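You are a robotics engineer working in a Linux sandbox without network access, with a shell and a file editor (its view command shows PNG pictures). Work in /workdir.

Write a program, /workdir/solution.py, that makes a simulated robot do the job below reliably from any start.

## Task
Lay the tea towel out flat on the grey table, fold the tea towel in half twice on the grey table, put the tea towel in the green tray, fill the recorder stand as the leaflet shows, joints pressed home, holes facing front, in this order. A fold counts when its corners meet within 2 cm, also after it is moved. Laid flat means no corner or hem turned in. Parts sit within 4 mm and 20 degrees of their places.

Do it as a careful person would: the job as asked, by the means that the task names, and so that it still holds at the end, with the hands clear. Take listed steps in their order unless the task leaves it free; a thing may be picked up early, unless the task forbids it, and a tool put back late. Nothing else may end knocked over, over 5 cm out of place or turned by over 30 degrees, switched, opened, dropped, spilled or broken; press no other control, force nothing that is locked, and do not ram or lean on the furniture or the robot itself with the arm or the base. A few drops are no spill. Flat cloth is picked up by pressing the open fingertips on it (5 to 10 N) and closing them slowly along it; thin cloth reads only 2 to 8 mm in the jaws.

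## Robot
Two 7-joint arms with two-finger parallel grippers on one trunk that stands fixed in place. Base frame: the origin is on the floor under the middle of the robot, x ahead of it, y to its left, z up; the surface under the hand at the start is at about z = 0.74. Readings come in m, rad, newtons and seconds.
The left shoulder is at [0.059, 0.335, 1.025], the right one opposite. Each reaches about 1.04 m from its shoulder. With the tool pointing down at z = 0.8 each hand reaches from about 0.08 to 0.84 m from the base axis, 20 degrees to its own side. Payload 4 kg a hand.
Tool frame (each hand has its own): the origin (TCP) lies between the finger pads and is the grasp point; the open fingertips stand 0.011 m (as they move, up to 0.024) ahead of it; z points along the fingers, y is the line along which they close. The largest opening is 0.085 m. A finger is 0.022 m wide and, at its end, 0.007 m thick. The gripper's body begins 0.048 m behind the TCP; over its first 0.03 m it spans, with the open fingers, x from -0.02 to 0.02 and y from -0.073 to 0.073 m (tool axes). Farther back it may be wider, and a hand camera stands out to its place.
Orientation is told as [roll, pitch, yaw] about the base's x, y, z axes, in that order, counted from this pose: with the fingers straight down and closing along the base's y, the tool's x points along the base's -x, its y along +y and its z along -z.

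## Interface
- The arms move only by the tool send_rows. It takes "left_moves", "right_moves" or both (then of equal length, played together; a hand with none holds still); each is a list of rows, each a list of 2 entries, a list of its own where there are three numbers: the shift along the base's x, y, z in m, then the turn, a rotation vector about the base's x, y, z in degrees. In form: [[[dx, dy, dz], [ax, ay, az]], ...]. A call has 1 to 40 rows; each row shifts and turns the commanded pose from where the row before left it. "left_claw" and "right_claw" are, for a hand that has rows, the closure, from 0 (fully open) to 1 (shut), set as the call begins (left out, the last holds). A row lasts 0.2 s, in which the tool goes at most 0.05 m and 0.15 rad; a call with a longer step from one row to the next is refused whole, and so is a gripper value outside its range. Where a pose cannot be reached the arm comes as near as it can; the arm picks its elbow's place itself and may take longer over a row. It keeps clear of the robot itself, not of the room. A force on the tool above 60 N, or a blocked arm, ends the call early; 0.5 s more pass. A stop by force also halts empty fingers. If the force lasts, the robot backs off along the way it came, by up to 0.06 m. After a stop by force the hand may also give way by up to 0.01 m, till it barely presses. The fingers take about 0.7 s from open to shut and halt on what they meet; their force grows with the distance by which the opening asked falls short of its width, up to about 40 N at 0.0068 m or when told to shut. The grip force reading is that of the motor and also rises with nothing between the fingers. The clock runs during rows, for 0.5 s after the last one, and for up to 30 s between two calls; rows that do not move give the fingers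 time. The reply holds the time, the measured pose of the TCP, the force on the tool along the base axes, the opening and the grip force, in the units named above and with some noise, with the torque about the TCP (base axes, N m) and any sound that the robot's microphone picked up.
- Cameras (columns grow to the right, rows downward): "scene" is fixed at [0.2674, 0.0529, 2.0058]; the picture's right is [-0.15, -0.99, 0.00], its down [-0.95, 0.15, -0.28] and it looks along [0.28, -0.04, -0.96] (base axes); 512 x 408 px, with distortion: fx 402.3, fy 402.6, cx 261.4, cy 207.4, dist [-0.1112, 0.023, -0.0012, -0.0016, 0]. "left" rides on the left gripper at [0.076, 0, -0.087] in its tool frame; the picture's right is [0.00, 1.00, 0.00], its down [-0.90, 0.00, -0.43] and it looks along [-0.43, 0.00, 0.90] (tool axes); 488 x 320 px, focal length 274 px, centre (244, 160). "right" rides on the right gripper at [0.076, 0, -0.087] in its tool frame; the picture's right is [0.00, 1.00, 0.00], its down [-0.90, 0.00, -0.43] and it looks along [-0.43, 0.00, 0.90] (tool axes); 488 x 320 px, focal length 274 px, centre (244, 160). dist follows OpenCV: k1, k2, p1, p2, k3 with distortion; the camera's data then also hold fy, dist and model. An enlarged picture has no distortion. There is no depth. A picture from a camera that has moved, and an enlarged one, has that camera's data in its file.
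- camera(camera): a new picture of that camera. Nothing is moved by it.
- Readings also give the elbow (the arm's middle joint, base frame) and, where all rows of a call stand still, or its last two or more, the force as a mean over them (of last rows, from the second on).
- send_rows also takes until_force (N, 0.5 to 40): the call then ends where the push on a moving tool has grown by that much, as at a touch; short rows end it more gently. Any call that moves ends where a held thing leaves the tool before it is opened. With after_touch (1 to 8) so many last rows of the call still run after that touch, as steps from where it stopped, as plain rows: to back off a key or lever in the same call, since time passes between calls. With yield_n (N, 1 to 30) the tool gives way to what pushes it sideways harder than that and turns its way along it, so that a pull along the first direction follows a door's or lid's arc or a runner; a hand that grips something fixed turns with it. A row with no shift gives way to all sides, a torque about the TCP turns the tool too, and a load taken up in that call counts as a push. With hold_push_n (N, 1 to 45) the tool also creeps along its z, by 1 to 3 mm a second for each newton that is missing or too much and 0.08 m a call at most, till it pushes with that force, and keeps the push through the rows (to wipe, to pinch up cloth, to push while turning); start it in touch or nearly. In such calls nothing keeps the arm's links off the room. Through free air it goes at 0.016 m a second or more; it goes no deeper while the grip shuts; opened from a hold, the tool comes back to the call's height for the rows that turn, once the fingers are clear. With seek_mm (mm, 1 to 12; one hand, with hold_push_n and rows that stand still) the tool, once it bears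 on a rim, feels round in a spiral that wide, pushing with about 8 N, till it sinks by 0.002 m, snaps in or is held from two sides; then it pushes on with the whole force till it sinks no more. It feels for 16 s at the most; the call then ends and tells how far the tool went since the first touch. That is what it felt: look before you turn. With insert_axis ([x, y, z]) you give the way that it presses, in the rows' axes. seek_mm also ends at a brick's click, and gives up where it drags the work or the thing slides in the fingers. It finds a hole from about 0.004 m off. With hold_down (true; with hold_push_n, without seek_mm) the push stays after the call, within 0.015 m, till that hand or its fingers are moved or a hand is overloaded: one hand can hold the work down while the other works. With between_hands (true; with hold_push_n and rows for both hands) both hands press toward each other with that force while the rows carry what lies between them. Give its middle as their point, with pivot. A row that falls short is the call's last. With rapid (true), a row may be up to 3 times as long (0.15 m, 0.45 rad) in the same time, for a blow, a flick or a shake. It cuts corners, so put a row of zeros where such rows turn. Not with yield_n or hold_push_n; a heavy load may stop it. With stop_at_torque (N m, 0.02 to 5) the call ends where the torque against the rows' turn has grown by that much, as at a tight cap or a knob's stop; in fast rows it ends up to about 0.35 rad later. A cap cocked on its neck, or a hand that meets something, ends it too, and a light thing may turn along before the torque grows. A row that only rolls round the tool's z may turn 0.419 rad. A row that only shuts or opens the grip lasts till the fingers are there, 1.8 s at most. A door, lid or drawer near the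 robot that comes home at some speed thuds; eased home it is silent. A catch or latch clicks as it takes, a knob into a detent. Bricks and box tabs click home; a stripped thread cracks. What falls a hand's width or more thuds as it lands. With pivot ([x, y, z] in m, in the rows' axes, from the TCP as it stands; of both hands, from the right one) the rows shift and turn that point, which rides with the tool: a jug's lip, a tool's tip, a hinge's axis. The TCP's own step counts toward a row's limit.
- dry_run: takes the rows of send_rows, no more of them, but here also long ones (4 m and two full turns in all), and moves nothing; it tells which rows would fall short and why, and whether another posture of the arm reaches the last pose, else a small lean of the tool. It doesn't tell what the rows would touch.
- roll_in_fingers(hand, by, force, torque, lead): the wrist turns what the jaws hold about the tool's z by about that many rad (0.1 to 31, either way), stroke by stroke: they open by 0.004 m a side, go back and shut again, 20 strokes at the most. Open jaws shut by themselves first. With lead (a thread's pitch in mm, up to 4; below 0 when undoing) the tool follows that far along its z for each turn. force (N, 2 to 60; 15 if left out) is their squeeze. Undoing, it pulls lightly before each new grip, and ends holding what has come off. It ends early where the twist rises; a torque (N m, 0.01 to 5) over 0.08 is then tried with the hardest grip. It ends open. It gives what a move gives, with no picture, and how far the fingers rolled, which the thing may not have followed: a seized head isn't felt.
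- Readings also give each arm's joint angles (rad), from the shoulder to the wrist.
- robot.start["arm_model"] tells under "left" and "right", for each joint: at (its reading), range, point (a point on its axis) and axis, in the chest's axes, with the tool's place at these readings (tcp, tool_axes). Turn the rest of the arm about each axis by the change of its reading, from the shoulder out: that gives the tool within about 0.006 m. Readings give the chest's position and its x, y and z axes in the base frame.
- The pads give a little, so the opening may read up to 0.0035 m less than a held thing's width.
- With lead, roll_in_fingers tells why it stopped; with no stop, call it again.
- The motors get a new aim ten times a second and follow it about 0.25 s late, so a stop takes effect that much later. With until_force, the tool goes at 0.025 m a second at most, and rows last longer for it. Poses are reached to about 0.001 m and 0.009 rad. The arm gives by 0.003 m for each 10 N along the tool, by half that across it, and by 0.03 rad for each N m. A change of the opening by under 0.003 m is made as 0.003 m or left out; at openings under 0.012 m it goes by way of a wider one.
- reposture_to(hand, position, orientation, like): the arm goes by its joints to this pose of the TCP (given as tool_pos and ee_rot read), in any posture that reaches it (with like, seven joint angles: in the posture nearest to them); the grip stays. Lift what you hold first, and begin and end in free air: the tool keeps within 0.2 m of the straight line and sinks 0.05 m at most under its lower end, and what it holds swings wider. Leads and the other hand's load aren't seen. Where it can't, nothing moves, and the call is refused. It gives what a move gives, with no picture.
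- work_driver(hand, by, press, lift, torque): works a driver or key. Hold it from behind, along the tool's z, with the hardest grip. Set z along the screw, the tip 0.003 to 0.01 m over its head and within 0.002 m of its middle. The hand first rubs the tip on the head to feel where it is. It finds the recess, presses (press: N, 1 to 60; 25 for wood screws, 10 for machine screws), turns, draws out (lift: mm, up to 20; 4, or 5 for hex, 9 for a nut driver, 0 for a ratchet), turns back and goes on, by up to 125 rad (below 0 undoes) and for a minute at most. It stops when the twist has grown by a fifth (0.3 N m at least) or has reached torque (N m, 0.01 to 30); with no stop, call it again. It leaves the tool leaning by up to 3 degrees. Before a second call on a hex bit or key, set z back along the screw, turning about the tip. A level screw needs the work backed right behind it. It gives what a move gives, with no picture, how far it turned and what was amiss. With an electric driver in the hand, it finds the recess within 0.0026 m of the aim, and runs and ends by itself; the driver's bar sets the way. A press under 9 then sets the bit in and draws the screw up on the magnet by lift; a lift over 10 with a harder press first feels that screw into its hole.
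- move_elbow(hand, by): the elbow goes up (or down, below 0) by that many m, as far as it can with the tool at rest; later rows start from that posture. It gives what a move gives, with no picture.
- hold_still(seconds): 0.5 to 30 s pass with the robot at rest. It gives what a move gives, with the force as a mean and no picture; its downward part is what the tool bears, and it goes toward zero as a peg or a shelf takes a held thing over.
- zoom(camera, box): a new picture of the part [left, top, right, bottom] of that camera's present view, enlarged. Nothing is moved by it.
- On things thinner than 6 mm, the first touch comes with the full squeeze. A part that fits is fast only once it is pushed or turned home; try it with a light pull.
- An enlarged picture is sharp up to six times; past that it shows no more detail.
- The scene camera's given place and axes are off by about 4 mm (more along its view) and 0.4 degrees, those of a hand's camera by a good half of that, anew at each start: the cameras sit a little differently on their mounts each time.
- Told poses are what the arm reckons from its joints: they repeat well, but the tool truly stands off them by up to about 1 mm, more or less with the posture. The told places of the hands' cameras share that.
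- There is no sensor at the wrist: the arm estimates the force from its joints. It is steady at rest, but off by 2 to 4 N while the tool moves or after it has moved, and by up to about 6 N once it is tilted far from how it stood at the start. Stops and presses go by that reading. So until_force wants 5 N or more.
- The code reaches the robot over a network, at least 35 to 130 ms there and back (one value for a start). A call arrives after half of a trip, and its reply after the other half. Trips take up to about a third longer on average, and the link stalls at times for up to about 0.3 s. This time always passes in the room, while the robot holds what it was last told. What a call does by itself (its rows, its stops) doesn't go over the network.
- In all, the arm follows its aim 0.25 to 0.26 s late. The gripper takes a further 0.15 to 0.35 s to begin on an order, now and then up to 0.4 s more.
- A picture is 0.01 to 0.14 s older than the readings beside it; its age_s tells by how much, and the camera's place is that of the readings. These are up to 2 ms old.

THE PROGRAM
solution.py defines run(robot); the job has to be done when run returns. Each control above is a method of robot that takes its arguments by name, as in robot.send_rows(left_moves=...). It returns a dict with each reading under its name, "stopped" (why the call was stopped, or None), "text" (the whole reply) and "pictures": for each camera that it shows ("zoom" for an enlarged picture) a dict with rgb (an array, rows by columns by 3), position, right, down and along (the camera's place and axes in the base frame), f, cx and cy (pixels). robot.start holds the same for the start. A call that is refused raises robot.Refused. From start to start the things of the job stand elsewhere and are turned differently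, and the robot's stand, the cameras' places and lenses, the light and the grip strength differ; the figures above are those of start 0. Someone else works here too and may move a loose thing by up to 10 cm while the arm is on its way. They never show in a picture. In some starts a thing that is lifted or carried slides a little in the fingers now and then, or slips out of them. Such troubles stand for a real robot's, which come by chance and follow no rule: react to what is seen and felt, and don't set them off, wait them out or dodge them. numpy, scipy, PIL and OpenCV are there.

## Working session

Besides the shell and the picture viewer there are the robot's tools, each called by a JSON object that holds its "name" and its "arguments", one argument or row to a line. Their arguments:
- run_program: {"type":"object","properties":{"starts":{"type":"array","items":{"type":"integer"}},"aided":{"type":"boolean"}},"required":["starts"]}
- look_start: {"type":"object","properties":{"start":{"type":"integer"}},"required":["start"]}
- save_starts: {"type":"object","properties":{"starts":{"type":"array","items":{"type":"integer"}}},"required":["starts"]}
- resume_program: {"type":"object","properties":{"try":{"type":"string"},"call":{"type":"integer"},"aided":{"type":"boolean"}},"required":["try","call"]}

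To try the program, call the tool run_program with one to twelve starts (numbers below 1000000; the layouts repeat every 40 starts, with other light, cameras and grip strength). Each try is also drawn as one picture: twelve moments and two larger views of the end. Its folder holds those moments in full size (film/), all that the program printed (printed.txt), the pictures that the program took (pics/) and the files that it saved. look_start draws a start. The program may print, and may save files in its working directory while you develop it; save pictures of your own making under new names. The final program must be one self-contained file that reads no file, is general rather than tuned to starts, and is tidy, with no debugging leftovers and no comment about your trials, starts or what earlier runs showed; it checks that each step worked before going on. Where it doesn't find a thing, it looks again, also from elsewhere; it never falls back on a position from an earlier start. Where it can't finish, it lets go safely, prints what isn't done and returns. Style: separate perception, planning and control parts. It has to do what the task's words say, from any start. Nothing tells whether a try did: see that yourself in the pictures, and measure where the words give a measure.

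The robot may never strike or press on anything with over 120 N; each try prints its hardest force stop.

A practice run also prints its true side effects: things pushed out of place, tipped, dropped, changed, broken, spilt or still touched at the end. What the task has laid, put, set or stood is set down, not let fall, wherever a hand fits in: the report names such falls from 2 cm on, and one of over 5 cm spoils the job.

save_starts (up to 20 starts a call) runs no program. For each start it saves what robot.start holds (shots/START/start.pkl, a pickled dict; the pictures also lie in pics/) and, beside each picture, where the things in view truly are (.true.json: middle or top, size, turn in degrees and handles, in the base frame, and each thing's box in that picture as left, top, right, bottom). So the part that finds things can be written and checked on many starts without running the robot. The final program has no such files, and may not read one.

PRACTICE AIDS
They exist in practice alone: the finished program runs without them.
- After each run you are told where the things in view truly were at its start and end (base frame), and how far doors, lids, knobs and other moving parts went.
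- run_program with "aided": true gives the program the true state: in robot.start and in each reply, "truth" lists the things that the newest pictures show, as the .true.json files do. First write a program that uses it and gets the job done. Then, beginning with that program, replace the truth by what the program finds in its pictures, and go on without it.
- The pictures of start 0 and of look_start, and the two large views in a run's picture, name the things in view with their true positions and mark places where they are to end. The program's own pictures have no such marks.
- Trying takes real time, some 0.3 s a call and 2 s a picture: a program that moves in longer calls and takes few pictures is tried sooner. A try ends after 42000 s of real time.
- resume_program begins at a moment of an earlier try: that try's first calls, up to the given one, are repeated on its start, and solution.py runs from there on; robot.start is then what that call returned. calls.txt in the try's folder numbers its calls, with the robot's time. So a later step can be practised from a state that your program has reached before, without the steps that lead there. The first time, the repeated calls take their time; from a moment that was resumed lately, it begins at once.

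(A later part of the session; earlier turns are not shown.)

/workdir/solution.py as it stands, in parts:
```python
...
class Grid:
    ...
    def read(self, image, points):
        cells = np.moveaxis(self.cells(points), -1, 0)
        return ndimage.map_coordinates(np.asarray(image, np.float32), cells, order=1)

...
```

```bash
cd /workdir && cat src/60_cloth.py
```

```text
FINGERTIP = 0.022
TOUCH_Z = TABLE_Z + 0.029
PINCH_OPENING = 0.052
CORNER_INSET = 0.045
HEM_INSET = 0.035
CREASE_INSET = {'left': 0.022, 'right': 0.013}
CREASE_OPENING = 0.044
RIDGE = 0.014
SCOOP_OPENING = 0.072
SCOOP_LEAN = 45
NIP_OPENING = 0.036
DRAG_OPENING = 0.066
TIP_INSET = 0.018
HEM_MARGIN = 0.028
OFF_EDGE = 0.022
ELBOW_ROOM = 0.25
TOUCHING = TOUCH_Z - TABLE_Z - FINGERTIP


@dataclass(eq=False)
class Stack:
    """The folded towel: how far it may jut out over the table's edge, and how deep its corners are gripped there."""
    size: np.ndarray
    layers: int
    overhang: float
    depth: float


HALF, QUARTER = Stack(HALF_SIZE, 2, 0.022, 0.019), Stack(QUARTER_SIZE, 4, 0.025, 0.025)


def towel_lane(scene):
    """The frame, on the table's front edge, of a strip beside the stand and the leaflet that takes the open towel."""
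    table = scene.table
    things = ((scene.stand, STAND_SIZE), (scene.leaflet, LEAFLET_SIZE + 0.02), (scene.board, BOARD_SIZE + 0.08))
    free_from = max(table.local(frame.corners(size))[:, 1].max() for frame, size in things)
    spare = table.local(tray_berth(table).origin)[1] - TRAY_SIZE[1] / 2 - TOWEL_SIZE[1] - free_from
    for margin in np.minimum((0.07, 0.055, 0.04), spare / 2):
        lane = Frame(table.world([-TABLE_SIZE[0] / 2, free_from + margin + TOWEL_SIZE[1] / 2]), table.angle)
        if length(lane.world(TOWEL_SIZE * [1, -0.42]) - SHOULDER['right'][:2]) < 0.77:
            break
    return lane


def tray_berth(table):
    """Where the tray waits, at the table's left end, while the towel needs the room."""
    x, y = (TABLE_SIZE - TRAY_SIZE - [0.07, 0.03]) / 2
    return Frame(table.world([np.clip(0.73 - table.world([0, y])[0], -x, x), y]), table.angle)


def tray_slide(frames):
    """Poses of the left hand on the tray's left rim, all with one lean, for the tray in each of the frames."""
    for lean in sorted(range(-30, 45, 2), key=abs):
        poses = [Pose(at_height(frame.world([0, TRAY_SIZE[1] / 2 - 0.0015]), TRAY_RIM_Z + 0.007), frame.angle + 180,
                      lean * heading(frame.angle)) for frame in frames]
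        if all(in_reach('left', pose) and in_reach('left', pose.backed(0.05)) for pose in poses):
            return poses
    raise Trouble('the tray is out of reach')


def arm_balls(hand, pose, opening):
    """Balls that fill the forearm and the hand, save the fingertips."""
    wrist, balls = pose.backed(WRIST_TO_TCP).p, hand_balls(opening)
    forearm = [[*(wrist - far * forearm_to(wrist - SHOULDER[hand])), 0.046] for far in np.arange(0, FOREARM, 0.04)]
    return np.concatenate([placed(balls[balls[:, 2] < -0.01], pose), forearm])


def room_for(hand, pose, opening, obstacles):
    """The clearance of the arm in the pose and on the way down to it."""
    balls = arm_balls(hand, pose, opening)
    return clearance(np.concatenate([balls, balls - 0.07 * np.r_[pose.axes[:, 2], 0]]), obstacles)


def room_between(leg, opening):
    left, right = (arm_balls(hand, leg[hand], opening) for hand in HANDS)
    return float((np.linalg.norm(left[:, None, :3] - right[:, :3], axis=2) - left[:, 3:] - right[:, 3]).min())


def beside(left, right):
    """The left hand's pose, moved aside as far as the right arm needs to come and go."""
    return left.shifted([0, max(0, ELBOW_ROOM - (left.p[1] - right.p[1]))])


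def pinch_pose(hand, place, yaw, obstacles=(), near_lean=0):
    """A pose with both fingertips on the table, either side of the place; None if there is none."""
    for more in sorted(range(-44, 45, 2), key=abs):
        pose = Pose(at_height(place, TOUCH_Z), yaw, (near_lean + more) * heading(yaw))
        if in_reach(hand, pose) and room_for(hand, pose, PINCH_OPENING, obstacles) > 0.008:
            return pose
    return None


def tip_pose(hand, point, yaw, obstacles=(), ways=(0,), near_lean=0):
    """A pose with the shut fingertips at the point, leaned no more than need be; None if there is none."""
    outward = bearing(np.asarray(point) - SHOULDER[hand])
    for lean, way in itertools.product(sorted(range(-50, 71, 2), key=abs), ways):
        pose = Pose(point, yaw, lean * heading(outward + way) + near_lean * heading(yaw)).backed(FINGERTIP)
        if in_reach(hand, pose) and (not obstacles or room_for(hand, pose, 0, obstacles) > 0.01):
            return pose
    return None


def hem_line(lane):
    """How far along the lane a hem may lie for the hands to stand nearly upright on its corners."""
    return next((x for x in np.arange(0.38, 0.28, -0.01) if length(lane.world([x, -0.12]) - SHOULDER['right'][:2]) < 0.73), 0.28)


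@dataclass(eq=False)
class Grip:
    """A pinch at the towel's edge: the pose, the way into the cloth, and that way, the yaw and the lean in the lane."""
    pose: Pose
    inward: float
    laid_inward: float
    laid_yaw: float
    lean: float

    @property
    def place(self):
        """Where the fingertips meet."""
        return self.pose.backed(-FINGERTIP).p[:2] + PINCH_OPENING / 2 * heading(self.inward)


def edge_grip(hand, corner, laid_inward, laid_yaw, obstacles):
    inset, lean = (HEM_INSET, 20) if corner.sharp is None else (CORNER_INSET, 0)
    pose = pinch_pose(hand, corner.tip + inset * heading(corner.inward), laid_yaw + wrap(corner.inward - laid_inward), obstacles, lean)
    return pose and Grip(pose, corner.inward, laid_inward, laid_yaw, lean)


@dataclass(eq=False)
class Hem:
    """Two tips of the towel, by the hand that takes each; `facing` is 1 for a far hem and -1 for a near one."""
    corners: dict
    facing: int
    merit: float
    whole: bool

    @property
    def span(self):
        return length(self.corners['left'].tip - self.corners['right'].tip)

    @property
    def surer(self):
        """The hand whose tip is more likely a true corner."""
        return max(HANDS, key=lambda hand: self.corners[hand].sharp - 0.1 * SIDE[hand])

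    @property
    def frame(self):
        """The middle between the tips, facing away from the robot."""
        left, right = (self.corners[hand].tip for hand in HANDS)
        return Frame((left + right) / 2, wrap(bearing(left - right) - 90))

    def is_pleated(self):
        return self.span < 0.275 and sum(corner.sharp for corner in self.corners.values()) > 1.1

    def place_on(self, lane):
        """How far along the lane it lies, and how far askew."""
        return lane.local(self.frame.origin)[0], wrap(self.frame.angle - lane.angle)

    def ends_open(self, towel, lane):
        """Whether it is the end of a towel that lies more or less open along the lane."""
        return towel.openness > 0.5 and abs(self.place_on(lane)[1]) < 30

    def lies_ready(self, towel, lane):
        return self.ends_open(towel, lane) and self.place_on(lane)[0] < hem_line(lane) + 0.07

    def diagonal(self, hand):
        """The way into the cloth from a corner of the straight hem, in its frame."""
        return -SIDE[hand] * (90 + 45 * self.facing)

    def home(self, lane):
        """Its frame when the towel lies open on the lane."""
        return Frame(lane.world([HEM_MARGIN + TOWEL_SIZE[0] * (self.facing > 0), 0]), lane.angle)

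    def has_room(self, goal):
        """Whether drawing the hem to the goal takes it away from the rest of the towel."""
        if self.whole:
            return self.facing * goal.local(self.frame.origin)[0] < 0.06
        x, y = goal.local(self.corners[self.surer].tip)
        return self.facing * x < 0.04 and SIDE[self.surer] * y + self.facing * x < 0.02

    def making_room(self, goal, centre, turn):
        """Where the towel's centre has to go, as it is turned, for the hem to have room."""
        point, place = (self.frame.origin, [0, 0]) if self.whole else (self.corners[self.surer].tip, [-0.05 * self.facing, 0])
        return goal.world(place) - Frame(np.zeros(2), turn).world(point - centre)

    def grips(self, towel, obstacles):
        """Pinches along the corners' diagonals, or on the hem short of a corner that is hidden; None if there is no room."""
        grips = {}
        for hand, corner in self.corners.items():
            if self.whole or hand == self.surer:
                grips[hand] = edge_grip(hand, corner, self.diagonal(hand), 180 - 45 * self.facing * SIDE[hand], obstacles)
            else:
                place = towel.along_hem(self.corners[self.surer], -SIDE[hand] * self.facing)
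                grips[hand] = edge_grip(hand, place, 90 + 90 * self.facing, 180 + 90 * SIDE[hand], obstacles)
        if None in grips.values():
            return None
        shut = {hand: grip.pose.shifted(PINCH_OPENING / 2 * heading(grip.inward)) for hand, grip in grips.items()}
        return grips if room_between(shut, 0) > 0.003 else None

    def straightening(self, goal, obstacles):
        """Legs for fingertips that press on the sure corners and draw the hem straight near the goal; None if there are none."""
        goals = (Frame(goal.world([0, aside]), goal.angle) for aside in (0, -0.02, 0.02))
        return next(filter(None, (self.drawing(goal, obstacles) for goal in goals)), None)

    def drawing(self, goal, obstacles):
        start, ways = self.frame, {}
        for hand in HANDS if self.whole else [self.surer]:
            corner, inward = self.corners[hand], self.diagonal(hand)
            inset, turn = TIP_INSET + min(corner.height, 0.02) / 2, np.clip(wrap(start.angle + inward - corner.inward), -50, 50)
            ways[hand] = np.linspace((*start.local(corner.tip + inset * heading(corner.inward)), 180 - turn),
                                     (*([0, SIDE[hand] * TOWEL_SIZE[1] / 2] + inset * heading(inward)), 180), 5)
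        legs = []
        for i, (*place, angle) in enumerate(np.linspace((*start.origin, start.angle), (*goal.origin, goal.angle), 5)):
            legs.append({hand: tip_pose(hand, at_height(Frame(np.array(place), angle).world(way[i, :2]), TABLE_Z + TOUCHING),
                                        angle + way[i, 2], obstacles, (0, -30, 30)) for hand, way in ways.items()})
        return None if any(None in leg.values() or (self.whole and room_between(leg, 0) < 0.03) for leg in legs) else legs

    def stroking(self, hand, obstacles):
        """Legs for an upright fingertip that strokes its end of the hem outward while the other holds it; None if there are none."""
        def pose(own, out):
            place = self.frame.world([-0.013 * self.facing, SIDE[own] * out])
            return tip_pose(own, at_height(place, TABLE_Z + TOUCHING), self.frame.angle + 180 + 90 * SIDE[own], obstacles, (0, -30, 30))

        held = np.clip(self.span / 2 - 0.022, 0.056, 0.08)
        legs = [{OTHER[hand]: pose(OTHER[hand], held), hand: pose(hand, 0.056)}, {hand: pose(hand, TOWEL_SIZE[1] - self.span / 2)}]
        return legs if all(own and length(own.lean) < 13 for leg in legs for own in leg.values()) else None


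def short_hems(towel, lane):
    """The likeliest far hem and near hem on the table, by the way they face."""
    hems = []
    for first, last, merit, whole in towel.hems:
        hem = Hem({'left': last, 'right': first}, 1, merit + 2 * whole, whole)
        if abs(wrap(hem.frame.angle - lane.angle - 15)) > 90:
            hem = replace(hem, corners={'left': first, 'right': last}, facing=-1)
        if lane.local([first.tip, last.tip])[:, 0].max() > 0.008:
            hems.append(replace(hem, merit=hem.merit - (abs(wrap(hem.frame.angle - lane.angle - 25)) > 80)))
    return {hem.facing: hem for hem in sorted(hems, key=lambda hem: hem.merit)}


def any_corner(towel, lane, obstacles):
    """A grip on the most corner-like tip that a hand can pinch and carry, by that hand."""
    corners = sorted(towel.corners().values(), key=lambda corner: -corner.sharp)
    for corner, hand, laid_yaw in itertools.product(corners, HANDS, (90, 270)):
        grips = {hand: edge_grip(hand, corner, 180, laid_yaw, obstacles)}
        if grips[hand] and laying(grips, 1, lane):
            return grips
    raise Trouble('no corner of the towel can be reached')


def ironing(sheet, corner, obstacles, height=0.001, sweep=0.06):
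    """Legs for fingertips that go out along a corner's diagonal, just clear of the cloth; None if there are none."""
    hand, tip = HANDS[corner // 2], sheet.corners[corner]
    inward = bearing(unit(sheet.corners[[corner - 1, corner - 3]] - tip).sum(0))
    poses = [tip_pose(hand, at_height(tip + inset * heading(inward), TABLE_Z + TOUCHING), 180 + wrap(inward + 90, 90), obstacles,
                      (0, -30, 30)) for inset in (sweep, 0.004)]
    return None if None in poses else [{hand: pose.shifted(UP * (height + 0.011 * heading(length(pose.lean))[1]))} for pose in poses]


def squaring(sheet, obstacles):
    """Legs for two fingertips that stretch the shorter diagonal, farther than it springs back; None if there are none."""
    left, right = sheet.corners[[1, 3] if sheet.skew > 0 else [0, 2]]
    along, legs = unit(left - right), []
    for inset in (0.045, 0.045 - 0.35 * (abs(sheet.skew) + 0.011)):
        legs.append({hand: tip_pose(hand, at_height(corner - SIDE[hand] * inset * along, TABLE_Z + TOUCHING), 180, obstacles,
                                    (0, -30, 30)) for hand, corner in zip(HANDS, (left, right))})
    return None if any(None in leg.values() for leg in legs) else legs


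def dragging(start, goal, turn, obstacles):
    """Legs for one open hand that presses on cloth, slides it to the goal and turns it; None if there are none."""
    options = []
    for hand, yaw in itertools.product(HANDS, range(60, 301, 30)):
        way = np.linspace((*start, yaw - turn / 2), (*goal, yaw + turn / 2), 5)
        poses = [pinch_pose(hand, row[:2], row[2], obstacles) for row in way]
        if None not in poses:
            effort = max(length(pose.lean) for pose in poses) + abs(yaw - 180) / 30 + 5 * (hand == 'right')
            options.append((effort, [{hand: pose} for pose in poses]))
    return min(options, key=lambda option: option[0])[1] if options else None


def holding(frame, height, grips, obstacles):
    """Poses on a frame's y axis, tipped about it no more than need be; `grips` holds each hand's y, yaw and lean along y."""
    for pitch in sorted(range(-36, 37, 3), key=abs) if height > TOUCHING else [0]:
        leg = {}
        for hand, (y, yaw, lean) in grips.items():
            pose = Pose(at_height(frame.world([0, y]), TABLE_Z + FINGERTIP + height), frame.angle + yaw, lean * frame.axes[1])
            leg[hand] = Pose.of(pose.p, turned(at_height(frame.axes[1], 0.0), pitch) @ pose.axes, pose.yaw)
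        if all(in_reach(*item) for item in leg.items()) and (len(leg) == 1 or room_between(leg, DRAG_OPENING) > 0.02) \
                and all(room_for(*item, DRAG_OPENING, obstacles) > 0.012 for item in leg.items()):
            return leg
    return None


def folding(sheet, lane, obstacles):
    """Legs that take up the ends of the middle line, let the halves hang, and draw them onto the lane over the table's edge."""
    crease, hang = sheet.frame, HALF_SIZE[0] - RIDGE
    inward = -0.07 * crease.axes[0] * (crease.origin[0] > 0.5)
    across = np.linspace((*(crease.origin + inward), crease.angle), (*lane.world([-OFF_EDGE, 0]), lane.angle), 5)
    end = max(hang + 0.04, 0.49 - lane.origin[0])
    way = [(-OFF_EDGE, 0.014), (end - 0.01, 0.012), (end, 0.03)]
    stations = [(crease, TOUCHING), (crease, 0.05), *((Frame(row[:2], row[2]), hang + 0.025) for row in across),
                *((Frame(lane.world([x, 0]), lane.angle), height) for x, height in way)]
    for right_lean, left_lean, left_yaw in itertools.product((0, 8, 16), (0, -8, 8), (270, 90)):
        legs = []
        for frame, height in stations:
            left, right = (sheet.size[1] / 2 - CREASE_INSET[hand] - 0.002 * (height > TOUCHING) for hand in HANDS)
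            legs.append(holding(frame, height, {'left': (left, left_yaw, left_lean), 'right': (-right, 270, right_lean)}, obstacles))
        if None not in legs:
            return legs
    raise Trouble('the middle of the towel is out of reach')


def side_pose(hand, frame, point, roll=0, lean=SCOOP_LEAN, opening=0):
    """A hand that leans in from its own side of a frame, with its lower fingertip at a point: x, y and height.

    It leans farther than asked where its wrist would come too near the shoulder.
    """
    for more in range(16):
        pose = Pose(at_height(frame.world(point[:2]), TABLE_Z + point[2]), frame.angle + 180 + SIDE[hand] * roll,
                    -SIDE[hand] * (lean + more) * frame.axes[1])
        pose = pose.shifted(pose.axes @ [0, SIDE[hand] * opening / 2, -finger_reach(opening)])
        if wrist_span(hand, pose) > 0.285:
            break
    return pose


def ledge(table, from_y):
    """The first place, going left along the table's front edge, at which the left hand can get under a corner that juts out."""
    for y in np.linspace(from_y, 0.32, 16):
        frame = Frame(table.world([-TABLE_SIZE[0] / 2, y]), table.angle)
        if length(side_pose('left', frame, (-QUARTER.overhang, -0.015, 0)).lean) < SCOOP_LEAN + 3.5:
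            break
    return frame


def at_ledge(edge, stack):
    """The middle of a folded towel whose near left corner juts out at the ledge."""
    return edge.world(stack.size[::-1] * [0.5, -0.5] - [stack.overhang, 0])


def scooping(edge, depth):
    """Poses that lift an overhanging corner on the lower finger, and poses by opening that shut the upper finger on it."""
    under, low = -0.002 - 0.66 * depth, -0.028
    way = [(-0.02, y, height) for y, height in ((0.018, 0.05), (0.018, low), (under, low), (under, 0.009), (-depth, 0.009))]
    held = (-0.008, -depth, 0.009)
    return ([side_pose('left', edge, point, opening=SCOOP_OPENING) for point in way + [held]],
            {opening: side_pose('left', edge, held, opening=opening) for opening in (0.054, 0.037, 0.022, 0.01, 0)})


def turning(half, goal, holder, obstacles):
    """Legs that slide the halved towel round, the left hand pressing on it and the right one, at `holder`, gripping its crease."""
    legs = []
    for *origin, angle in np.linspace((*half.origin, half.angle), (*goal.origin, goal.angle), 7):
        frame = Frame(np.array(origin), angle)
        right = Pose.of(at_height(frame.world(half.local(holder.p)), holder.p[2]), turned(UP, angle - half.angle) @ holder.axes)
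        legs.append({'left': pinch_pose('left', frame.world([0, 0.105]), angle + 270, obstacles), 'right': right})
    if any(leg['left'] is None for leg in legs):
        raise Trouble('the halved towel cannot be turned')
    return legs


def flipping(edge, tips, ends):
    """Legs that turn the near end of the towel over onto the far one; the fingertips go from `tips` to the x in `ends`."""
    way = [(0.07, 0.035, 40, 5), (0.28, 0.083, 75, 18), (0.54, 0.126, 100, 26), (0.8, 0.098, 130, 32), (0.95, 0.052, 158, 37),
           (1, 0.018, 176, 40)]
    return [{hand: side_pose(hand, edge, (x + part * (ends[hand] - x), y - 0.002 * part - SIDE[hand] * (0.001 + 0.008 * heading(roll)[1]), height),
                             roll, SCOOP_LEAN if hand == 'left' else lean) for hand, (x, y) in tips.items()}
            for part, height, roll, lean in way]


def pitched(hand, pose, axis):
    """The pose, tipped about a level axis through its fingertips no more than the arm needs."""
    for pitch in range(0, 70, 2):
        option = Pose.of(pose.backed(-FINGERTIP).p, turned(at_height(axis, 0.0), -pitch) @ pose.axes, pose.yaw).backed(FINGERTIP)
        if wrist_span(hand, option) < 0.7:
            return option
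    raise Trouble('the tray is out of reach')


def nipping(edge, corner):
    """The right hand's pose astride the overhanging end of the second crease."""
    x, y = edge.local(corner) + [0.026, 0.016]
    return Pose(at_height(edge.world([max(x, 0.002) - NIP_OPENING / 2, y]), TOUCH_Z + 0.005), edge.angle + 90)


def stowing(edge, tips, shift):
    """Legs that lift the folded towel by its hems, held at `tips`, till it hangs, and lay it down again `shift` away."""
    way = [(0, 0.02, 0.05, 25), (0, 0.09, 0.14, 60), (0, 0.16, 0.19, 80), (0, 0.18, 0.245, 80), (1, 0.2, 0.245, 80),
           (1, 0.205, 0.195, 80), (1, 0.15, 0.165, 70), (1, 0.03, 0.06, 30), (1, 0, 0.025, 0)]
    legs = []
    for part, ahead, height, roll in way:
        left, right = (tips[hand] + part * shift + [ahead, 0] for hand in HANDS)
        behind = (right[0] - left[0]) * heading(-roll)
        poses = {'left': side_pose('left', edge, (*left, height), roll, 33),
                 'right': Pose(at_height(edge.world([left[0] + behind[0], right[1] + 0.004]), TABLE_Z + height + behind[1]),
                               edge.angle + 90).backed(FINGERTIP)}
        legs.append({hand: pitched(hand, pose, edge.axes[1]) for hand, pose in poses.items()})
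    return legs


def laying(grips, facing, lane):
    """Legs that lift the grips until the towel hangs free, and lay it the way that the hem faces; None if there are none.

    Where a part of the hem hangs loose beyond a grip, the hands drift the other way, so that it trails.
    """
    places = [grip.place for grip in grips.values()]
    width = length(places[0] - places[-1])
    drift = sum(SIDE[hand] * (width / 2 - 0.1) for hand, grip in grips.items() if grip.lean)

    def pose(hand, lean, x, height):
        place = lane.world([x, SIDE[hand] * width / 2 + drift * max(1 - height / 0.13, -1)])
        yaw = lane.angle + grips[hand].laid_yaw
        return tip_pose(hand, at_height(place, TABLE_Z + height), yaw, near_lean=lean) if height else pinch_pose(hand, place, yaw, (), lean)

    if facing > 0:
        x = hem_line(lane) - 0.05
        way = [(x - 0.06, 0.22), (x - 0.12, 0.4), (-OFF_EDGE, 0.4), *np.linspace((-OFF_EDGE, 0.27), (x - 0.08, 0.05), 4), (x, 0)]
    else:
        way = [(0.16, 0.22), (0.3, 0.4), (0.52, 0.38), *np.linspace((0.45, 0.31), (0.18, 0.05), 4), (0.11, 0)]
    for apart in (0, 4, 8, 12, 18):
        leans = {hand: grip.lean - apart * SIDE[hand] * np.sign(heading(grip.laid_yaw)[1]) for hand, grip in grips.items()}
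        legs = [{hand: pose(hand, lean, *station) for hand, lean in leans.items()} for station in way]
        if all(None not in leg.values() and (len(leg) == 1 or room_between(leg, 0) > 0) for leg in legs):
            return legs
    return None
```

```bash
cd /workdir && python dev/build.py dev && python -m py_compile solution.py && python - <<'E'
import ast,builtins,sys
src=open('solution.py').read(); t=ast.parse(src)
import importlib.util
sp=importlib.util.spec_from_file_location('s','solution.py'); m=importlib.util.module_from_spec(sp); sys.modules['s']=m; sp.loader.exec_module(m)
import dis,types
def walk(c):
    for i in dis.get_instructions(c):
        if i.opname=='LOAD_GLOBAL' and not hasattr(m,i.argval) and not hasattr(builtins,i.argval): print('undefined',i.argval,c.co_name)
    for k in c.co_consts:
        if isinstance(k,types.CodeType): walk(k)
walk(compile(src,'s','exec'))
E
cat src/70_arms.py src/75_survey.py
```

```text
# ============================================================================
# Control
# ============================================================================

STILL = [[0, 0, 0], [0, 0, 0]]


class Arms:
    """Moves the hands through poses and takes their pictures."""

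    def __init__(self, robot):
        self.robot, self.now = robot, robot.start
        self.mount = {hand: np.zeros(6) for hand in HANDS}
        self.grey = {hand: None for hand in HANDS}
        self.samples = {hand: [] for hand in HANDS}
        self.chains = {hand: Chain(robot.start['arm_model'][hand], robot.start['chest position']) for hand in HANDS}
        self.walls = room_blocks(Frame(np.array([1.0, 0.12]), 0))
        self.heard = ''
        self.calls = 0  # DBG

    def call(self, control, **arguments):
        try:
            return control(**arguments)
        except self.robot.Refused as refusal:
            raise Trouble(f'the robot refused: {refusal}') from refusal

    def pose(self, hand):
        axes = Rotation.from_euler('xyz', self.now[hand + '_ee_rot']).as_matrix() @ DOWN_AXES
        pose = Pose.of(self.now[hand + '_tool_pos'], axes)
        roll = np.degrees(self.now[hand + '_joint angles'][6])
        return Pose.of(pose.p, axes, middle_yaw(hand, pose) - SIDE[hand] * roll)

    def gap(self, hand):
        return self.now[hand + '_finger_gap']

    def force(self, hand):
        return np.array(self.now[hand + '_ft_force'])

    def rows(self, legs, step):
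        """Rows that take the hands together through legs, each a dict of poses by hand."""
        at = {hand: self.pose(hand) for hand in legs[0]}
        rows = {hand: [] for hand in at}
        for leg in legs:
            count = int(max(max(length(leg[h].p - at[h].p) / step, at[h].turn_to(leg[h]) / 8) for h in at)) + 1
            for hand in at:
                way = [at[hand].toward(leg[hand], t) for t in np.linspace(0, 1, count + 1)]
                rows[hand] += [[(b.p - a.p).tolist(), Rotation.from_matrix(b.axes @ a.axes.T).as_rotvec(degrees=True).tolist()]
                               for a, b in zip(way, way[1:])]
            at = leg
        return rows

    def send(self, rows, opening=None, **options):
        for first in range(0, len(next(iter(rows.values()))), 40):
            moves = {hand + '_moves': own[first:first + 40] for hand, own in rows.items()}
            claws = {hand + '_claw': float(np.clip(1 - opening / WIDEST, 0, 1)) for hand in rows if opening is not None}
            self.now = self.call(self.robot.send_rows, **moves, **claws, **options)
            self.heard += str(self.now.get('heard') or '')
            self.calls += 1; self.truth = {**getattr(self, 'truth', {}), **{t['name']: t for t in self.now.get('truth') or []}}  # DBG
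            log(f"   #{self.calls} t{self.now['time_s']:.0f}", *[f"{h[0]}{self.pose(h)} F{self.now[h + '_ft_force']} g{self.gap(h)} e{np.round(self.now[h + '_elbow'], 2).tolist()}" for h in rows], *options.values(), self.now.get('heard', ''), (self.now['stopped'] or '').split(':')[-1][:50], *[l for l in self.now['text'].splitlines() if 'leant' in l or 'first touch' in l])  # DBG
            if getattr(self, 'watch', 0): log('      C', *[(np.array(t['own_corners']) * 1000 - [0, 0, 740]).round().astype(int).tolist() + [t['top_z']] for t in self.now.get('truth') or [] if t['name'] == 'tea towel'])  # DBG
            if self.now['stopped']:
                break
        return self.now['stopped']

    def move(self, *legs, step=0.045, rest=0, **options):
        """Moves through the legs; returns why the move was stopped, if it was."""
        return self.send({hand: rows + [STILL] * rest for hand, rows in self.rows(legs, step).items()}, **options)

    def arrived(self, leg, within=0.006):
        return all(length(self.pose(hand).p - pose.p) < within and self.pose(hand).turn_to(pose) < 600 * within
                   for hand, pose in leg.items())

    def go(self, *legs, step=0.045, **options):
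        """A move through free air that has to arrive; an elbow that swings aside is raised on the way."""
        rows, raised = self.rows(legs, step), False
        while any(rows.values()):
            safe = {hand: self.chains[hand].safe_rows(self.now[hand + '_joint angles'], own, self.walls)
                    for hand, own in rows.items()}
            hand = min(safe, key=safe.get)
            count = max(safe[hand], raised)
            if count and self.send({hand: own[:count] for hand, own in rows.items()}, **options):
                raise Trouble(self.now['stopped'])
            rows = {hand: own[count:] for hand, own in rows.items()}
            if rows[hand]:
                self.raise_elbow(hand)
                raised = True
        if not self.arrived(legs[-1]):
            if not self.arrived(legs[-1], 0.03) or self.move(legs[-1], step=step) or not self.arrived(legs[-1]):
                log('SHORT', legs[-1], [l for l in self.now['text'].splitlines() if 'short' in l])  # DBG
                raise Trouble('a hand did not get where it was sent')

    def raise_elbow(self, hand):
        pose = dict(position=self.now[hand + '_tool_pos'], orientation=self.now[hand + '_ee_rot'])
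        with contextlib.suppress(Trouble):
            for angles in self.chains[hand].untwisting(self.now[hand + '_joint angles']):
                self.calls += 1; t0 = self.now['time_s']; q0 = self.now[hand + '_joint angles']  # DBG
                self.now = self.call(self.robot.reposture_to, hand=hand, like=angles.tolist(), **pose)
                log('   elbow', hand, q0[2], angles[2], np.abs(angles - self.now[hand + '_joint angles']).max(), 'dev', length(self.chains[hand].joints((angles + q0) / 2)[0][7] - self.chains[hand].joints(angles)[0][7]), self.now['time_s'] - t0)  # DBG

    def stay(self, hands, rows=1, **options):
        return self.send({hand: [STILL] * rows for hand in hands}, **options)

    def tune(self, hand, pictures):
        """Learns from these pictures and earlier ones how a camera sits and how it shows grey."""
        self.samples[hand] = self.samples[hand][:5] + pictures
        self.mount[hand] = mount_error(self.samples[hand])
        self.grey[hand] = table_grey(self.samples[hand][:5])

    def tuned(self, hand, data):
        return Picture(data, self.mount[hand], self.grey[hand])

    def picture(self, hand):
        reply = self.call(self.robot.camera, camera=hand)
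        self.keep(hand, reply)  # DBG
        return self.tuned(hand, reply['pictures'][hand])

    def close_up(self, hand, target, size):
        """An enlarged picture that shows at least `size` about the target."""
        seen = (self.pose(hand).local(target) - CAMERA_IN_TOOL) @ turned([0, -1, 0], CAMERA_TILT)
        half = PICTURE_SIZE / 2 * np.clip(FOCAL * size / seen[2] / PICTURE_SIZE[1], 1 / 6, 1)
        middle = np.clip(PICTURE_SIZE / 2 + FOCAL * np.array([seen[1], -seen[0]]) / seen[2], half, PICTURE_SIZE - half)
        reply = self.call(self.robot.zoom, camera=hand, box=[round(value) for value in (*(middle - half), *(middle + half))])
        self.keep(hand, reply)  # DBG
        return self.tuned(hand, reply['pictures']['zoom'])

    def keep(self, hand, reply):  # DBG
        self.calls += 1; self.truth = {**getattr(self, 'truth', {}), **{t['name']: t for t in reply.get('truth') or []}}  # DBG
        KEEP.append(dict(next(iter(reply['pictures'].values())), hand=hand, call=self.calls, truth=self.truth, mount=self.mount.get(hand), grey=self.grey.get(hand), poses={h: (self.pose(h).p, self.pose(h).yaw, self.pose(h).lean, self.gap(h)) for h in HANDS}))  # DBG


SURVEY_VIEWS = [((0.6, 0.33), 80, 20, 0.48), ((0.6, 0.1), 280, 25, 0.5), ((0.68, 0.28), 180, 0, 0.5),
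                ((0.45, 0.28), 180, 0, 0.5)]
SECOND_VIEWS = [((0.62, 0.4), 180, 0, 0.58), ((0.7, 0.16), 180, -8, 0.56), ((0.42, 0.2), 180, 0, 0.58)]
REST = {hand: Pose([0.45, 0.4 * SIDE[hand], 1.13], 180 + 90 * SIDE[hand]) for hand in HANDS}


def look_round(arms, views):
    """Pictures by both hands; each view is given for the left hand, and the right one mirrors it."""
    pictures = {hand: [] for hand in HANDS}
    for (x, y), yaw, tilt, distance in views:
        arms.go({hand: eye([x, y * SIDE[hand], TABLE_Z], 180 + (yaw - 180) * SIDE[hand], tilt, distance) for hand in HANDS})
        for hand in HANDS:
            pictures[hand].append(arms.picture(hand))
    return pictures


def survey(arms):
    """Tunes the hand cameras and finds the table and the large things on it."""
    for hand in HANDS:
        arms.raise_elbow(hand)
    arms.go({hand: arms.pose(hand).at_z(1.1) for hand in HANDS}, opening=WIDEST)
    pictures = []
    for hand, own in look_round(arms, SURVEY_VIEWS).items():
        arms.tune(hand, own + [Picture(arms.robot.start['pictures'][hand])])
        pictures += [arms.tuned(hand, picture.data) for picture in own]
    for again in (True, False):
        table = find_table(pictures)
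        things = [table and find(pictures, table) for find in (find_tray, find_leaflet, find_stand, find_board)]
        log('survey', table, things)  # DBG
        if None not in things:
            arms.walls = room_blocks(table)
            return Scene(table, *things)
        if again:
            pictures = sum(look_round(arms, SECOND_VIEWS).values(), [])
    raise Trouble('the table, tray, leaflet, stand or board was not found')


class Worker:
    """What the two jobs share: getting a hand about the table and looking at things."""

    def __init__(self, arms, scene):
        self.arms, self.scene = arms, scene

    def obstacles(self, hand, but=None):
        return self.scene.obstacles(but) + [OtherHand(self.arms.pose(OTHER[hand]))]

    def travel(self, hand, goal, balls=None, but=None, **options):
        balls = hand_balls(WIDEST) if balls is None else balls
        way = route(hand, self.arms.pose(hand), goal, balls, self.obstacles(hand, but))
        if way is None:
            raise Trouble('there is no clear way for the hand')
        self.arms.go(*({hand: pose} for pose in way), **options)

    def look(self, hand, target, yaw, tilt, distance, size=None, screens=()):
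        """A picture of the target by an empty hand, enlarged to a thing's size if that is given."""
        pose = viewpoint(hand, target, yaw, tilt, distance, self.obstacles(hand), screens)
        if pose is None:
            return None
        self.travel(hand, pose, opening=WIDEST)
        return self.arms.picture(hand) if size is None else self.arms.close_up(hand, target, size)
```

{"name": "run_program", "arguments": {
  "starts": [41,44,47],
  "aided": true
}}

```text
start 41: the program ran to its end; ended at 1293 s after 583 calls; force stops 0; side effects: recorder cream head is still touched; picture: runs/096_start41/film.png
truly, at the start (base frame, m): tea towel middle [0.645, -0.029, 0.756], its own corners [[0.527, -0.063, 0.772], [0.603, -0.026, 0.741], [0.762, -0.101, 0.758], [0.63, 0.097, 0.741]], 29% lying open; grey table top [0.724, -0.016, 0.74], turned -88.0 degrees; towel tray top [0.657, 0.32, 0.744], turned -91.0 degrees; recorder stand middle [0.624, -0.255, 0.765], turned -87.0 degrees; cleaning rod middle [0.773, -0.402, 0.855], turned -81.0 degrees; cream foot joint middle [0.571, -0.372, 0.781], turned -81.0 degrees; red foot joint middle [0.518, -0.449, 0.781], turned -81.0 degrees; blue foot joint middle [0.508, -0.382, 0.781], turned -81.0 degrees; cream middle joint middle [0.645, -0.429, 0.835], turned -81.0 degrees; cream head joint middle [0.697, -0.352, 0.811], turned -81.0 degrees; red middle joint middle [0.708, -0.419, 0.835], turned -81.0 degrees; red head joint middle [0.634, -0.362, 0.811], turned -81.0 degrees; blue middle joint middle [0.761, -0.342, 0.835], turned -81.0 degrees; blue head joint middle [0.582, -0.439, 0.811], turned -81.0 degrees; drying board middle [0.64, -0.395, 0.759], turned -81.0 degrees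; leaflet middle [0.936, -0.244, 0.873], turned -93.0 degrees
truly, at the end (base frame, m): tea towel middle [0.641, 0.322, 0.753], its own corners [[0.566, 0.399, 0.746], [0.577, 0.388, 0.748], [0.569, 0.402, 0.761], [0.566, 0.395, 0.745]], 22% lying open; grey table top [0.724, -0.016, 0.74], turned -88.0 degrees; towel tray top [0.658, 0.319, 0.744], turned -91.0 degrees; recorder stand middle [0.625, -0.255, 0.765], turned -87.0 degrees; cleaning rod middle [0.737, -0.242, 0.861], turned -81.0 degrees; cream foot joint middle [0.519, -0.26, 0.787], turned -88.0 degrees; red foot joint middle [0.595, -0.257, 0.787], turned -80.0 degrees; blue foot joint middle [0.67, -0.252, 0.787], turned -82.0 degrees; cream middle joint middle [0.519, -0.26, 0.888], turned -88.0 degrees; cream head joint middle [0.448, -0.395, 1.11], turned 58.0 degrees; red middle joint middle [0.594, -0.257, 0.888], turned -86.0 degrees; red head joint middle [0.594, -0.256, 1.019], turned -86.0 degrees; blue middle joint middle [0.67, -0.253, 0.888], turned -89.0 degrees; blue head joint middle [0.67, -0.255, 1.019], turned -89.0 degrees; drying board middle [0.639, -0.395, 0.759], turned -81.0 degrees; green tray middle [0.658, 0.319, 0.755], turned -91.0 degrees
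Not done: the cream head is not in the stand (stopped in row 4 (right hand): the arm was blocked (forearm on something outside); the commanded pose is now the measured one)

start 44: the program ran to its end; ended at 1102 s after 521 calls; force stops 0; side effects: none; picture: runs/096_start44/film.png
truly, at the start (base frame, m): tea towel middle [0.594, 0.078, 0.757], its own corners [[0.484, 0.026, 0.753], [0.556, 0.073, 0.741], [0.765, 0.04, 0.756], [0.586, 0.195, 0.741]], 32% lying open; grey table top [0.618, 0.089, 0.74], turned -89.0 degrees; towel tray top [0.471, 0.433, 0.744], turned -87.0 degrees; recorder stand middle [0.533, -0.14, 0.765], turned -71.0 degrees; cleaning rod middle [0.617, -0.346, 0.855], turned -91.0 degrees; cream foot joint middle [0.424, -0.28, 0.781], turned -91.0 degrees; red foot joint middle [0.359, -0.347, 0.781], turned -91.0 degrees; blue foot joint middle [0.36, -0.279, 0.781], turned -91.0 degrees; cream middle joint middle [0.487, -0.35, 0.835], turned -91.0 degrees; cream head joint middle [0.552, -0.283, 0.811], turned -91.0 degrees; red middle joint middle [0.551, -0.351, 0.835], turned -91.0 degrees; red head joint middle [0.488, -0.282, 0.811], turned -91.0 degrees; blue middle joint middle [0.616, -0.284, 0.835], turned -91.0 degrees; blue head joint middle [0.423, -0.348, 0.811], turned -91.0 degrees; drying board middle [0.487, -0.316, 0.759], turned -91.0 degrees; leaflet middle [0.805, -0.21, 0.873], turned -87.0 degrees
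truly, at the end (base frame, m): tea towel middle [0.466, 0.447, 0.748], its own corners [[0.364, 0.503, 0.746], [0.366, 0.504, 0.748], [0.365, 0.502, 0.749], [0.365, 0.5, 0.745]], 26% lying open; grey table top [0.618, 0.089, 0.74], turned -89.0 degrees; towel tray top [0.472, 0.432, 0.744], turned -87.0 degrees; recorder stand middle [0.533, -0.14, 0.765], turned -71.0 degrees; cleaning rod middle [0.632, -0.098, 0.861], turned -92.0 degrees; cream foot joint middle [0.434, -0.174, 0.787], turned -71.0 degrees; red foot joint middle [0.504, -0.149, 0.787], turned -65.0 degrees; blue foot joint middle [0.575, -0.125, 0.787], turned -76.0 degrees; cream middle joint middle [0.434, -0.174, 0.888], turned -71.0 degrees; cream head joint middle [0.435, -0.174, 1.019], turned -71.0 degrees; red middle joint middle [0.504, -0.149, 0.888], turned -71.0 degrees; red head joint middle [0.504, -0.149, 1.019], turned -71.0 degrees; blue middle joint middle [0.575, -0.125, 0.888], turned -70.0 degrees; blue head joint middle [0.575, -0.125, 1.019], turned -70.0 degrees; green tray middle [0.472, 0.432, 0.755], turned -87.0 degrees; drying board middle [0.487, -0.316, 0.759], turned -91.0 degrees

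start 47: the program ran to its end; ended at 2377 s after 1031 calls; force stops 0; side effects: none; picture: runs/096_start47/film.png
truly, at the start (base frame, m): tea towel middle [0.607, -0.004, 0.758], its own corners [[0.502, -0.056, 0.754], [0.571, 0.001, 0.741], [0.761, -0.042, 0.741], [0.56, 0.098, 0.741]], 27% lying open; grey table top [0.706, -0.069, 0.74], turned -94.0 degrees; towel tray top [0.615, 0.304, 0.744], turned -70.0 degrees; recorder stand middle [0.643, -0.209, 0.765], turned -106.0 degrees; cleaning rod middle [0.715, -0.433, 0.855], turned -82.0 degrees; cream foot joint middle [0.514, -0.397, 0.781], turned -82.0 degrees; red foot joint middle [0.459, -0.473, 0.781], turned -82.0 degrees; blue foot joint middle [0.45, -0.406, 0.781], turned -82.0 degrees; cream middle joint middle [0.586, -0.456, 0.835], turned -82.0 degrees; cream head joint middle [0.641, -0.38, 0.811], turned -82.0 degrees; red middle joint middle [0.65, -0.448, 0.835], turned -82.0 degrees; red head joint middle [0.577, -0.389, 0.811], turned -82.0 degrees; blue middle joint middle [0.704, -0.372, 0.835], turned -82.0 degrees; blue head joint middle [0.523, -0.465, 0.811], turned -82.0 degrees; drying board middle [0.582, -0.423, 0.759], turned -82.0 degrees; green tray middle [0.615, 0.304, 0.755], turned -70.0 degrees
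truly, at the end (base frame, m): tea towel middle [0.605, 0.313, 0.749], its own corners [[0.495, 0.333, 0.748], [0.495, 0.34, 0.745], [0.494, 0.343, 0.753], [0.491, 0.331, 0.747]], 27% lying open; grey table top [0.706, -0.069, 0.74], turned -94.0 degrees; towel tray top [0.614, 0.302, 0.744], turned -70.0 degrees; recorder stand middle [0.643, -0.209, 0.765], turned -106.0 degrees; cleaning rod middle [0.743, -0.241, 0.861], turned -101.0 degrees; cream foot joint middle [0.541, -0.18, 0.787], turned -107.0 degrees; red foot joint middle [0.614, -0.201, 0.787], turned -107.0 degrees; blue foot joint middle [0.685, -0.222, 0.787], turned -107.0 degrees; cream middle joint middle [0.542, -0.18, 0.888], turned -108.0 degrees; cream head joint middle [0.542, -0.18, 1.019], turned -108.0 degrees; red middle joint middle [0.614, -0.201, 0.888], turned -108.0 degrees; red head joint middle [0.614, -0.201, 1.019], turned -108.0 degrees; blue middle joint middle [0.685, -0.222, 0.888], turned -108.0 degrees; blue head joint middle [0.685, -0.222, 1.019], turned -108.0 degrees; drying board middle [0.582, -0.421, 0.759], turned -82.0 degrees; green tray middle [0.614, 0.302, 0.755], turned -70.0 degrees
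Not done: the towel does not lie folded in the tray (stopped in row 20 (left hand): the arm was blocked (arm near the other arm); the commanded pose is now the measured one)
```

```bash
cd /workdir; python dev/tq.py 096; for s in 41 44 47; do echo == $s; grep -n "TROUBLE\|NOTE aim\|Trace\|FLAT\|NOTE \[" runs/096_start$s/log.txt | cut -c1-260; done; cat dev/tq.py; cat dev/cl.sh dev/fl.sh
```

```text
41 L1 29Fstra 43Flaid 61Fdraw 96Nleft FLAT#99(0.99) 100FiroR FLAT#110(0.99) Q15 Q16 Q16 Q19 #295 TROUBLE it has been moved #540 TROUBLE stopped in row 6 (right hand): the held thing left the tool; the commanded pose is #577 TROUBLE stopped in row 4 (right hand): the arm was blocked (forearm on something outside); end #583
44 L4 31Fshif 36Fpull 37Fstra 40Flaid 87Fdraw FLAT#111(0.98) FLAT#124(1.0) Q6 Q13 Q5 end #521
47 L7 26Fstra 32Flaid 74Fdraw FLAT#89(0.99) FLAT#99(1.0) Q15 Q15 Q18 #208 TROUBLE stopped in row 20 (left hand): the arm was blocked (arm near the other arm); the c Q19 Q19 Q99 25Fpull Q106 24Fpull Q127 26Flaid Q131 25Nleft Q135 27Nshif Q133 27Npull Q143 29Nlaid 30Nleft 32Nrigh 34Fdraw 36Fshif 35Fstra 36Flaid 36Fdraw 40Fshif 40Fstra 41Flaid 57Fdraw 71Nleft 71Flaid 87Fdraw FLAT#580(0.99) 101NiroL FLAT#587(0.99) 100NiroR FLAT#599(0.99) Q12 Q13 #700 TROUBLE stopped in row 20 (left hand): the arm was blocked (arm near the other arm); the c #753 TROUBLE it has been moved #846 TROUBLE it has been moved #958 TROUBLE it has been moved end #1031
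== 41
193:FLAT
274:NOTE aim -0.0035 0.0088 true [[-3.0, 1.0], [-31.0, -16.0], [-16.0, -19.0], [-8.0, -1.0]]
442:NOTE [] CALLS 255
497:TROUBLE it has been moved
774:TROUBLE stopped in row 6 (right hand): the held thing left the tool; the commanded pose is now the measured one
815:TROUBLE stopped in row 4 (right hand): the arm was blocked (forearm on something outside); the commanded pose is now the measured one
822:NOTE ['the cream head is not in the stand (stopped in row 4 (right hand): the arm was blocked (forearm on something outside); the commanded pose is now the measured one)'] CALLS 583
== 44
194:FLAT
284:NOTE aim -0.0085 0.0101 true [[-3.0, 1.0], [-20.0, -14.0], [-12.0, -19.0], [-5.0, -0.0]]
417:NOTE [] CALLS 242
742:NOTE [] CALLS 521
== 47
150:FLAT
238:NOTE aim -0.0025 0.0088 true [[-2.0, -0.0], [-30.0, -16.0], [-18.0, -15.0], [-8.0, -2.0]]
353:TROUBLE stopped in row 20 (left hand): the arm was blocked (arm near the other arm); the commanded pose is now the measured one
1115:FLAT
1185:NOTE aim -0.0065 0.0127 true [[-9.0, -2.0], [-25.0, -12.0], [-11.0, -17.0], [-8.0, -1.0]]
1283:TROUBLE stopped in row 20 (left hand): the arm was blocked (arm near the other arm); the commanded pose is now the measured one
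1312:NOTE ['the towel does not lie folded in the tray (stopped in row 20 (left hand): the arm was blocked (arm near the other arm); the commanded pose is now the measured one)'] CALLS 715
1365:TROUBLE it has been moved
1471:TROUBLE it has been moved
1602:TROUBLE it has been moved
1683:NOTE ['the towel does not lie folded in the tray (stopped in row 20 (left hand): the arm was blocked (arm near the other arm); the commanded pose is now the measured one)'] CALLS 1031
"""one line per towel run: tq.py PREFIX"""
import sys,glob,re
for d in sorted(sum((glob.glob(f'/workdir/runs/{p}*') for p in sys.argv[1:]),[])):
    L=open(d+'/log.txt').read().splitlines(); o=[];n=''; last=''
    for i,l in enumerate(L):
        s=l.strip()
        if s.startswith('#'): n=s.split()[0]
        elif s.startswith('SEE'):
            A=float(s.split()[2])/.1139; last='%d'%round(100*A)
            if A>.96 and not any(x.startswith('HEM') for x in L[i+1:i+8]): o.append('FLAT%s(%s)'%(n,L[i+1].split()[2] if L[i+1].startswith('TRUE') else ''))
            if .2<A<.29 and L[i+1:] and L[i+1].startswith('TRUE') and any('FLAT' in x for x in o): o.append('Q%d'%max(eval(L[i+1][L[i+1].index('['):])))
        elif s.startswith('HEM ->'): a=s.split(); o.append(last+('F' if a[2]=='1' else 'N')+a[3][:4])
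        elif s.startswith(('TROUBLE','SHORT')) or 'Error' in s or 'Trouble:' in s: o.append(n+' '+s[:90])
    k=int(d.split('start')[1]); print(k,'L%d'%(k%40),*o,'end',n)
#!/bin/bash
# cl.sh RUN lo hi [keepF]: calls with true corners
awk -v lo=$2 -v hi=$3 '/^   #/{n=substr($1,2)+0} n>=lo&&n<=hi' /workdir/runs/$1/log.txt | sed -E "s/ e\[[^]]*\]//g; $([ -z "$4" ] && echo 's/ F\[[^]]*\]//g;') s/([^0-9])0\./\1./g; s/, /,/g; s/ t[0-9]+ / /; s/ l[01]@-?[0-9]+//g; s/ +/ /g" | awk '/#/{printf "%s", $0; next} /^ C/{print}' | cut -c1-230
#!/bin/bash
# fl.sh RUN lo hi [grep -v pattern]: log between calls
awk -v lo=$2 -v hi=$3 '/^   #/{n=substr($1,2)+0} n>=lo&&n<=hi' /workdir/runs/$1/log.txt | grep -v "${4:-@@@}" | sed -E 's/([^0-9])0\./\1./g; s/, /,/g; s/np.float64//g; s/ t[0-9]+ / /; s/ +/ /g; s/the force on the tool changed by as much as was a/TOUCH/; s/opening=.*room/room/' | cut -c1-${W:-170}
```

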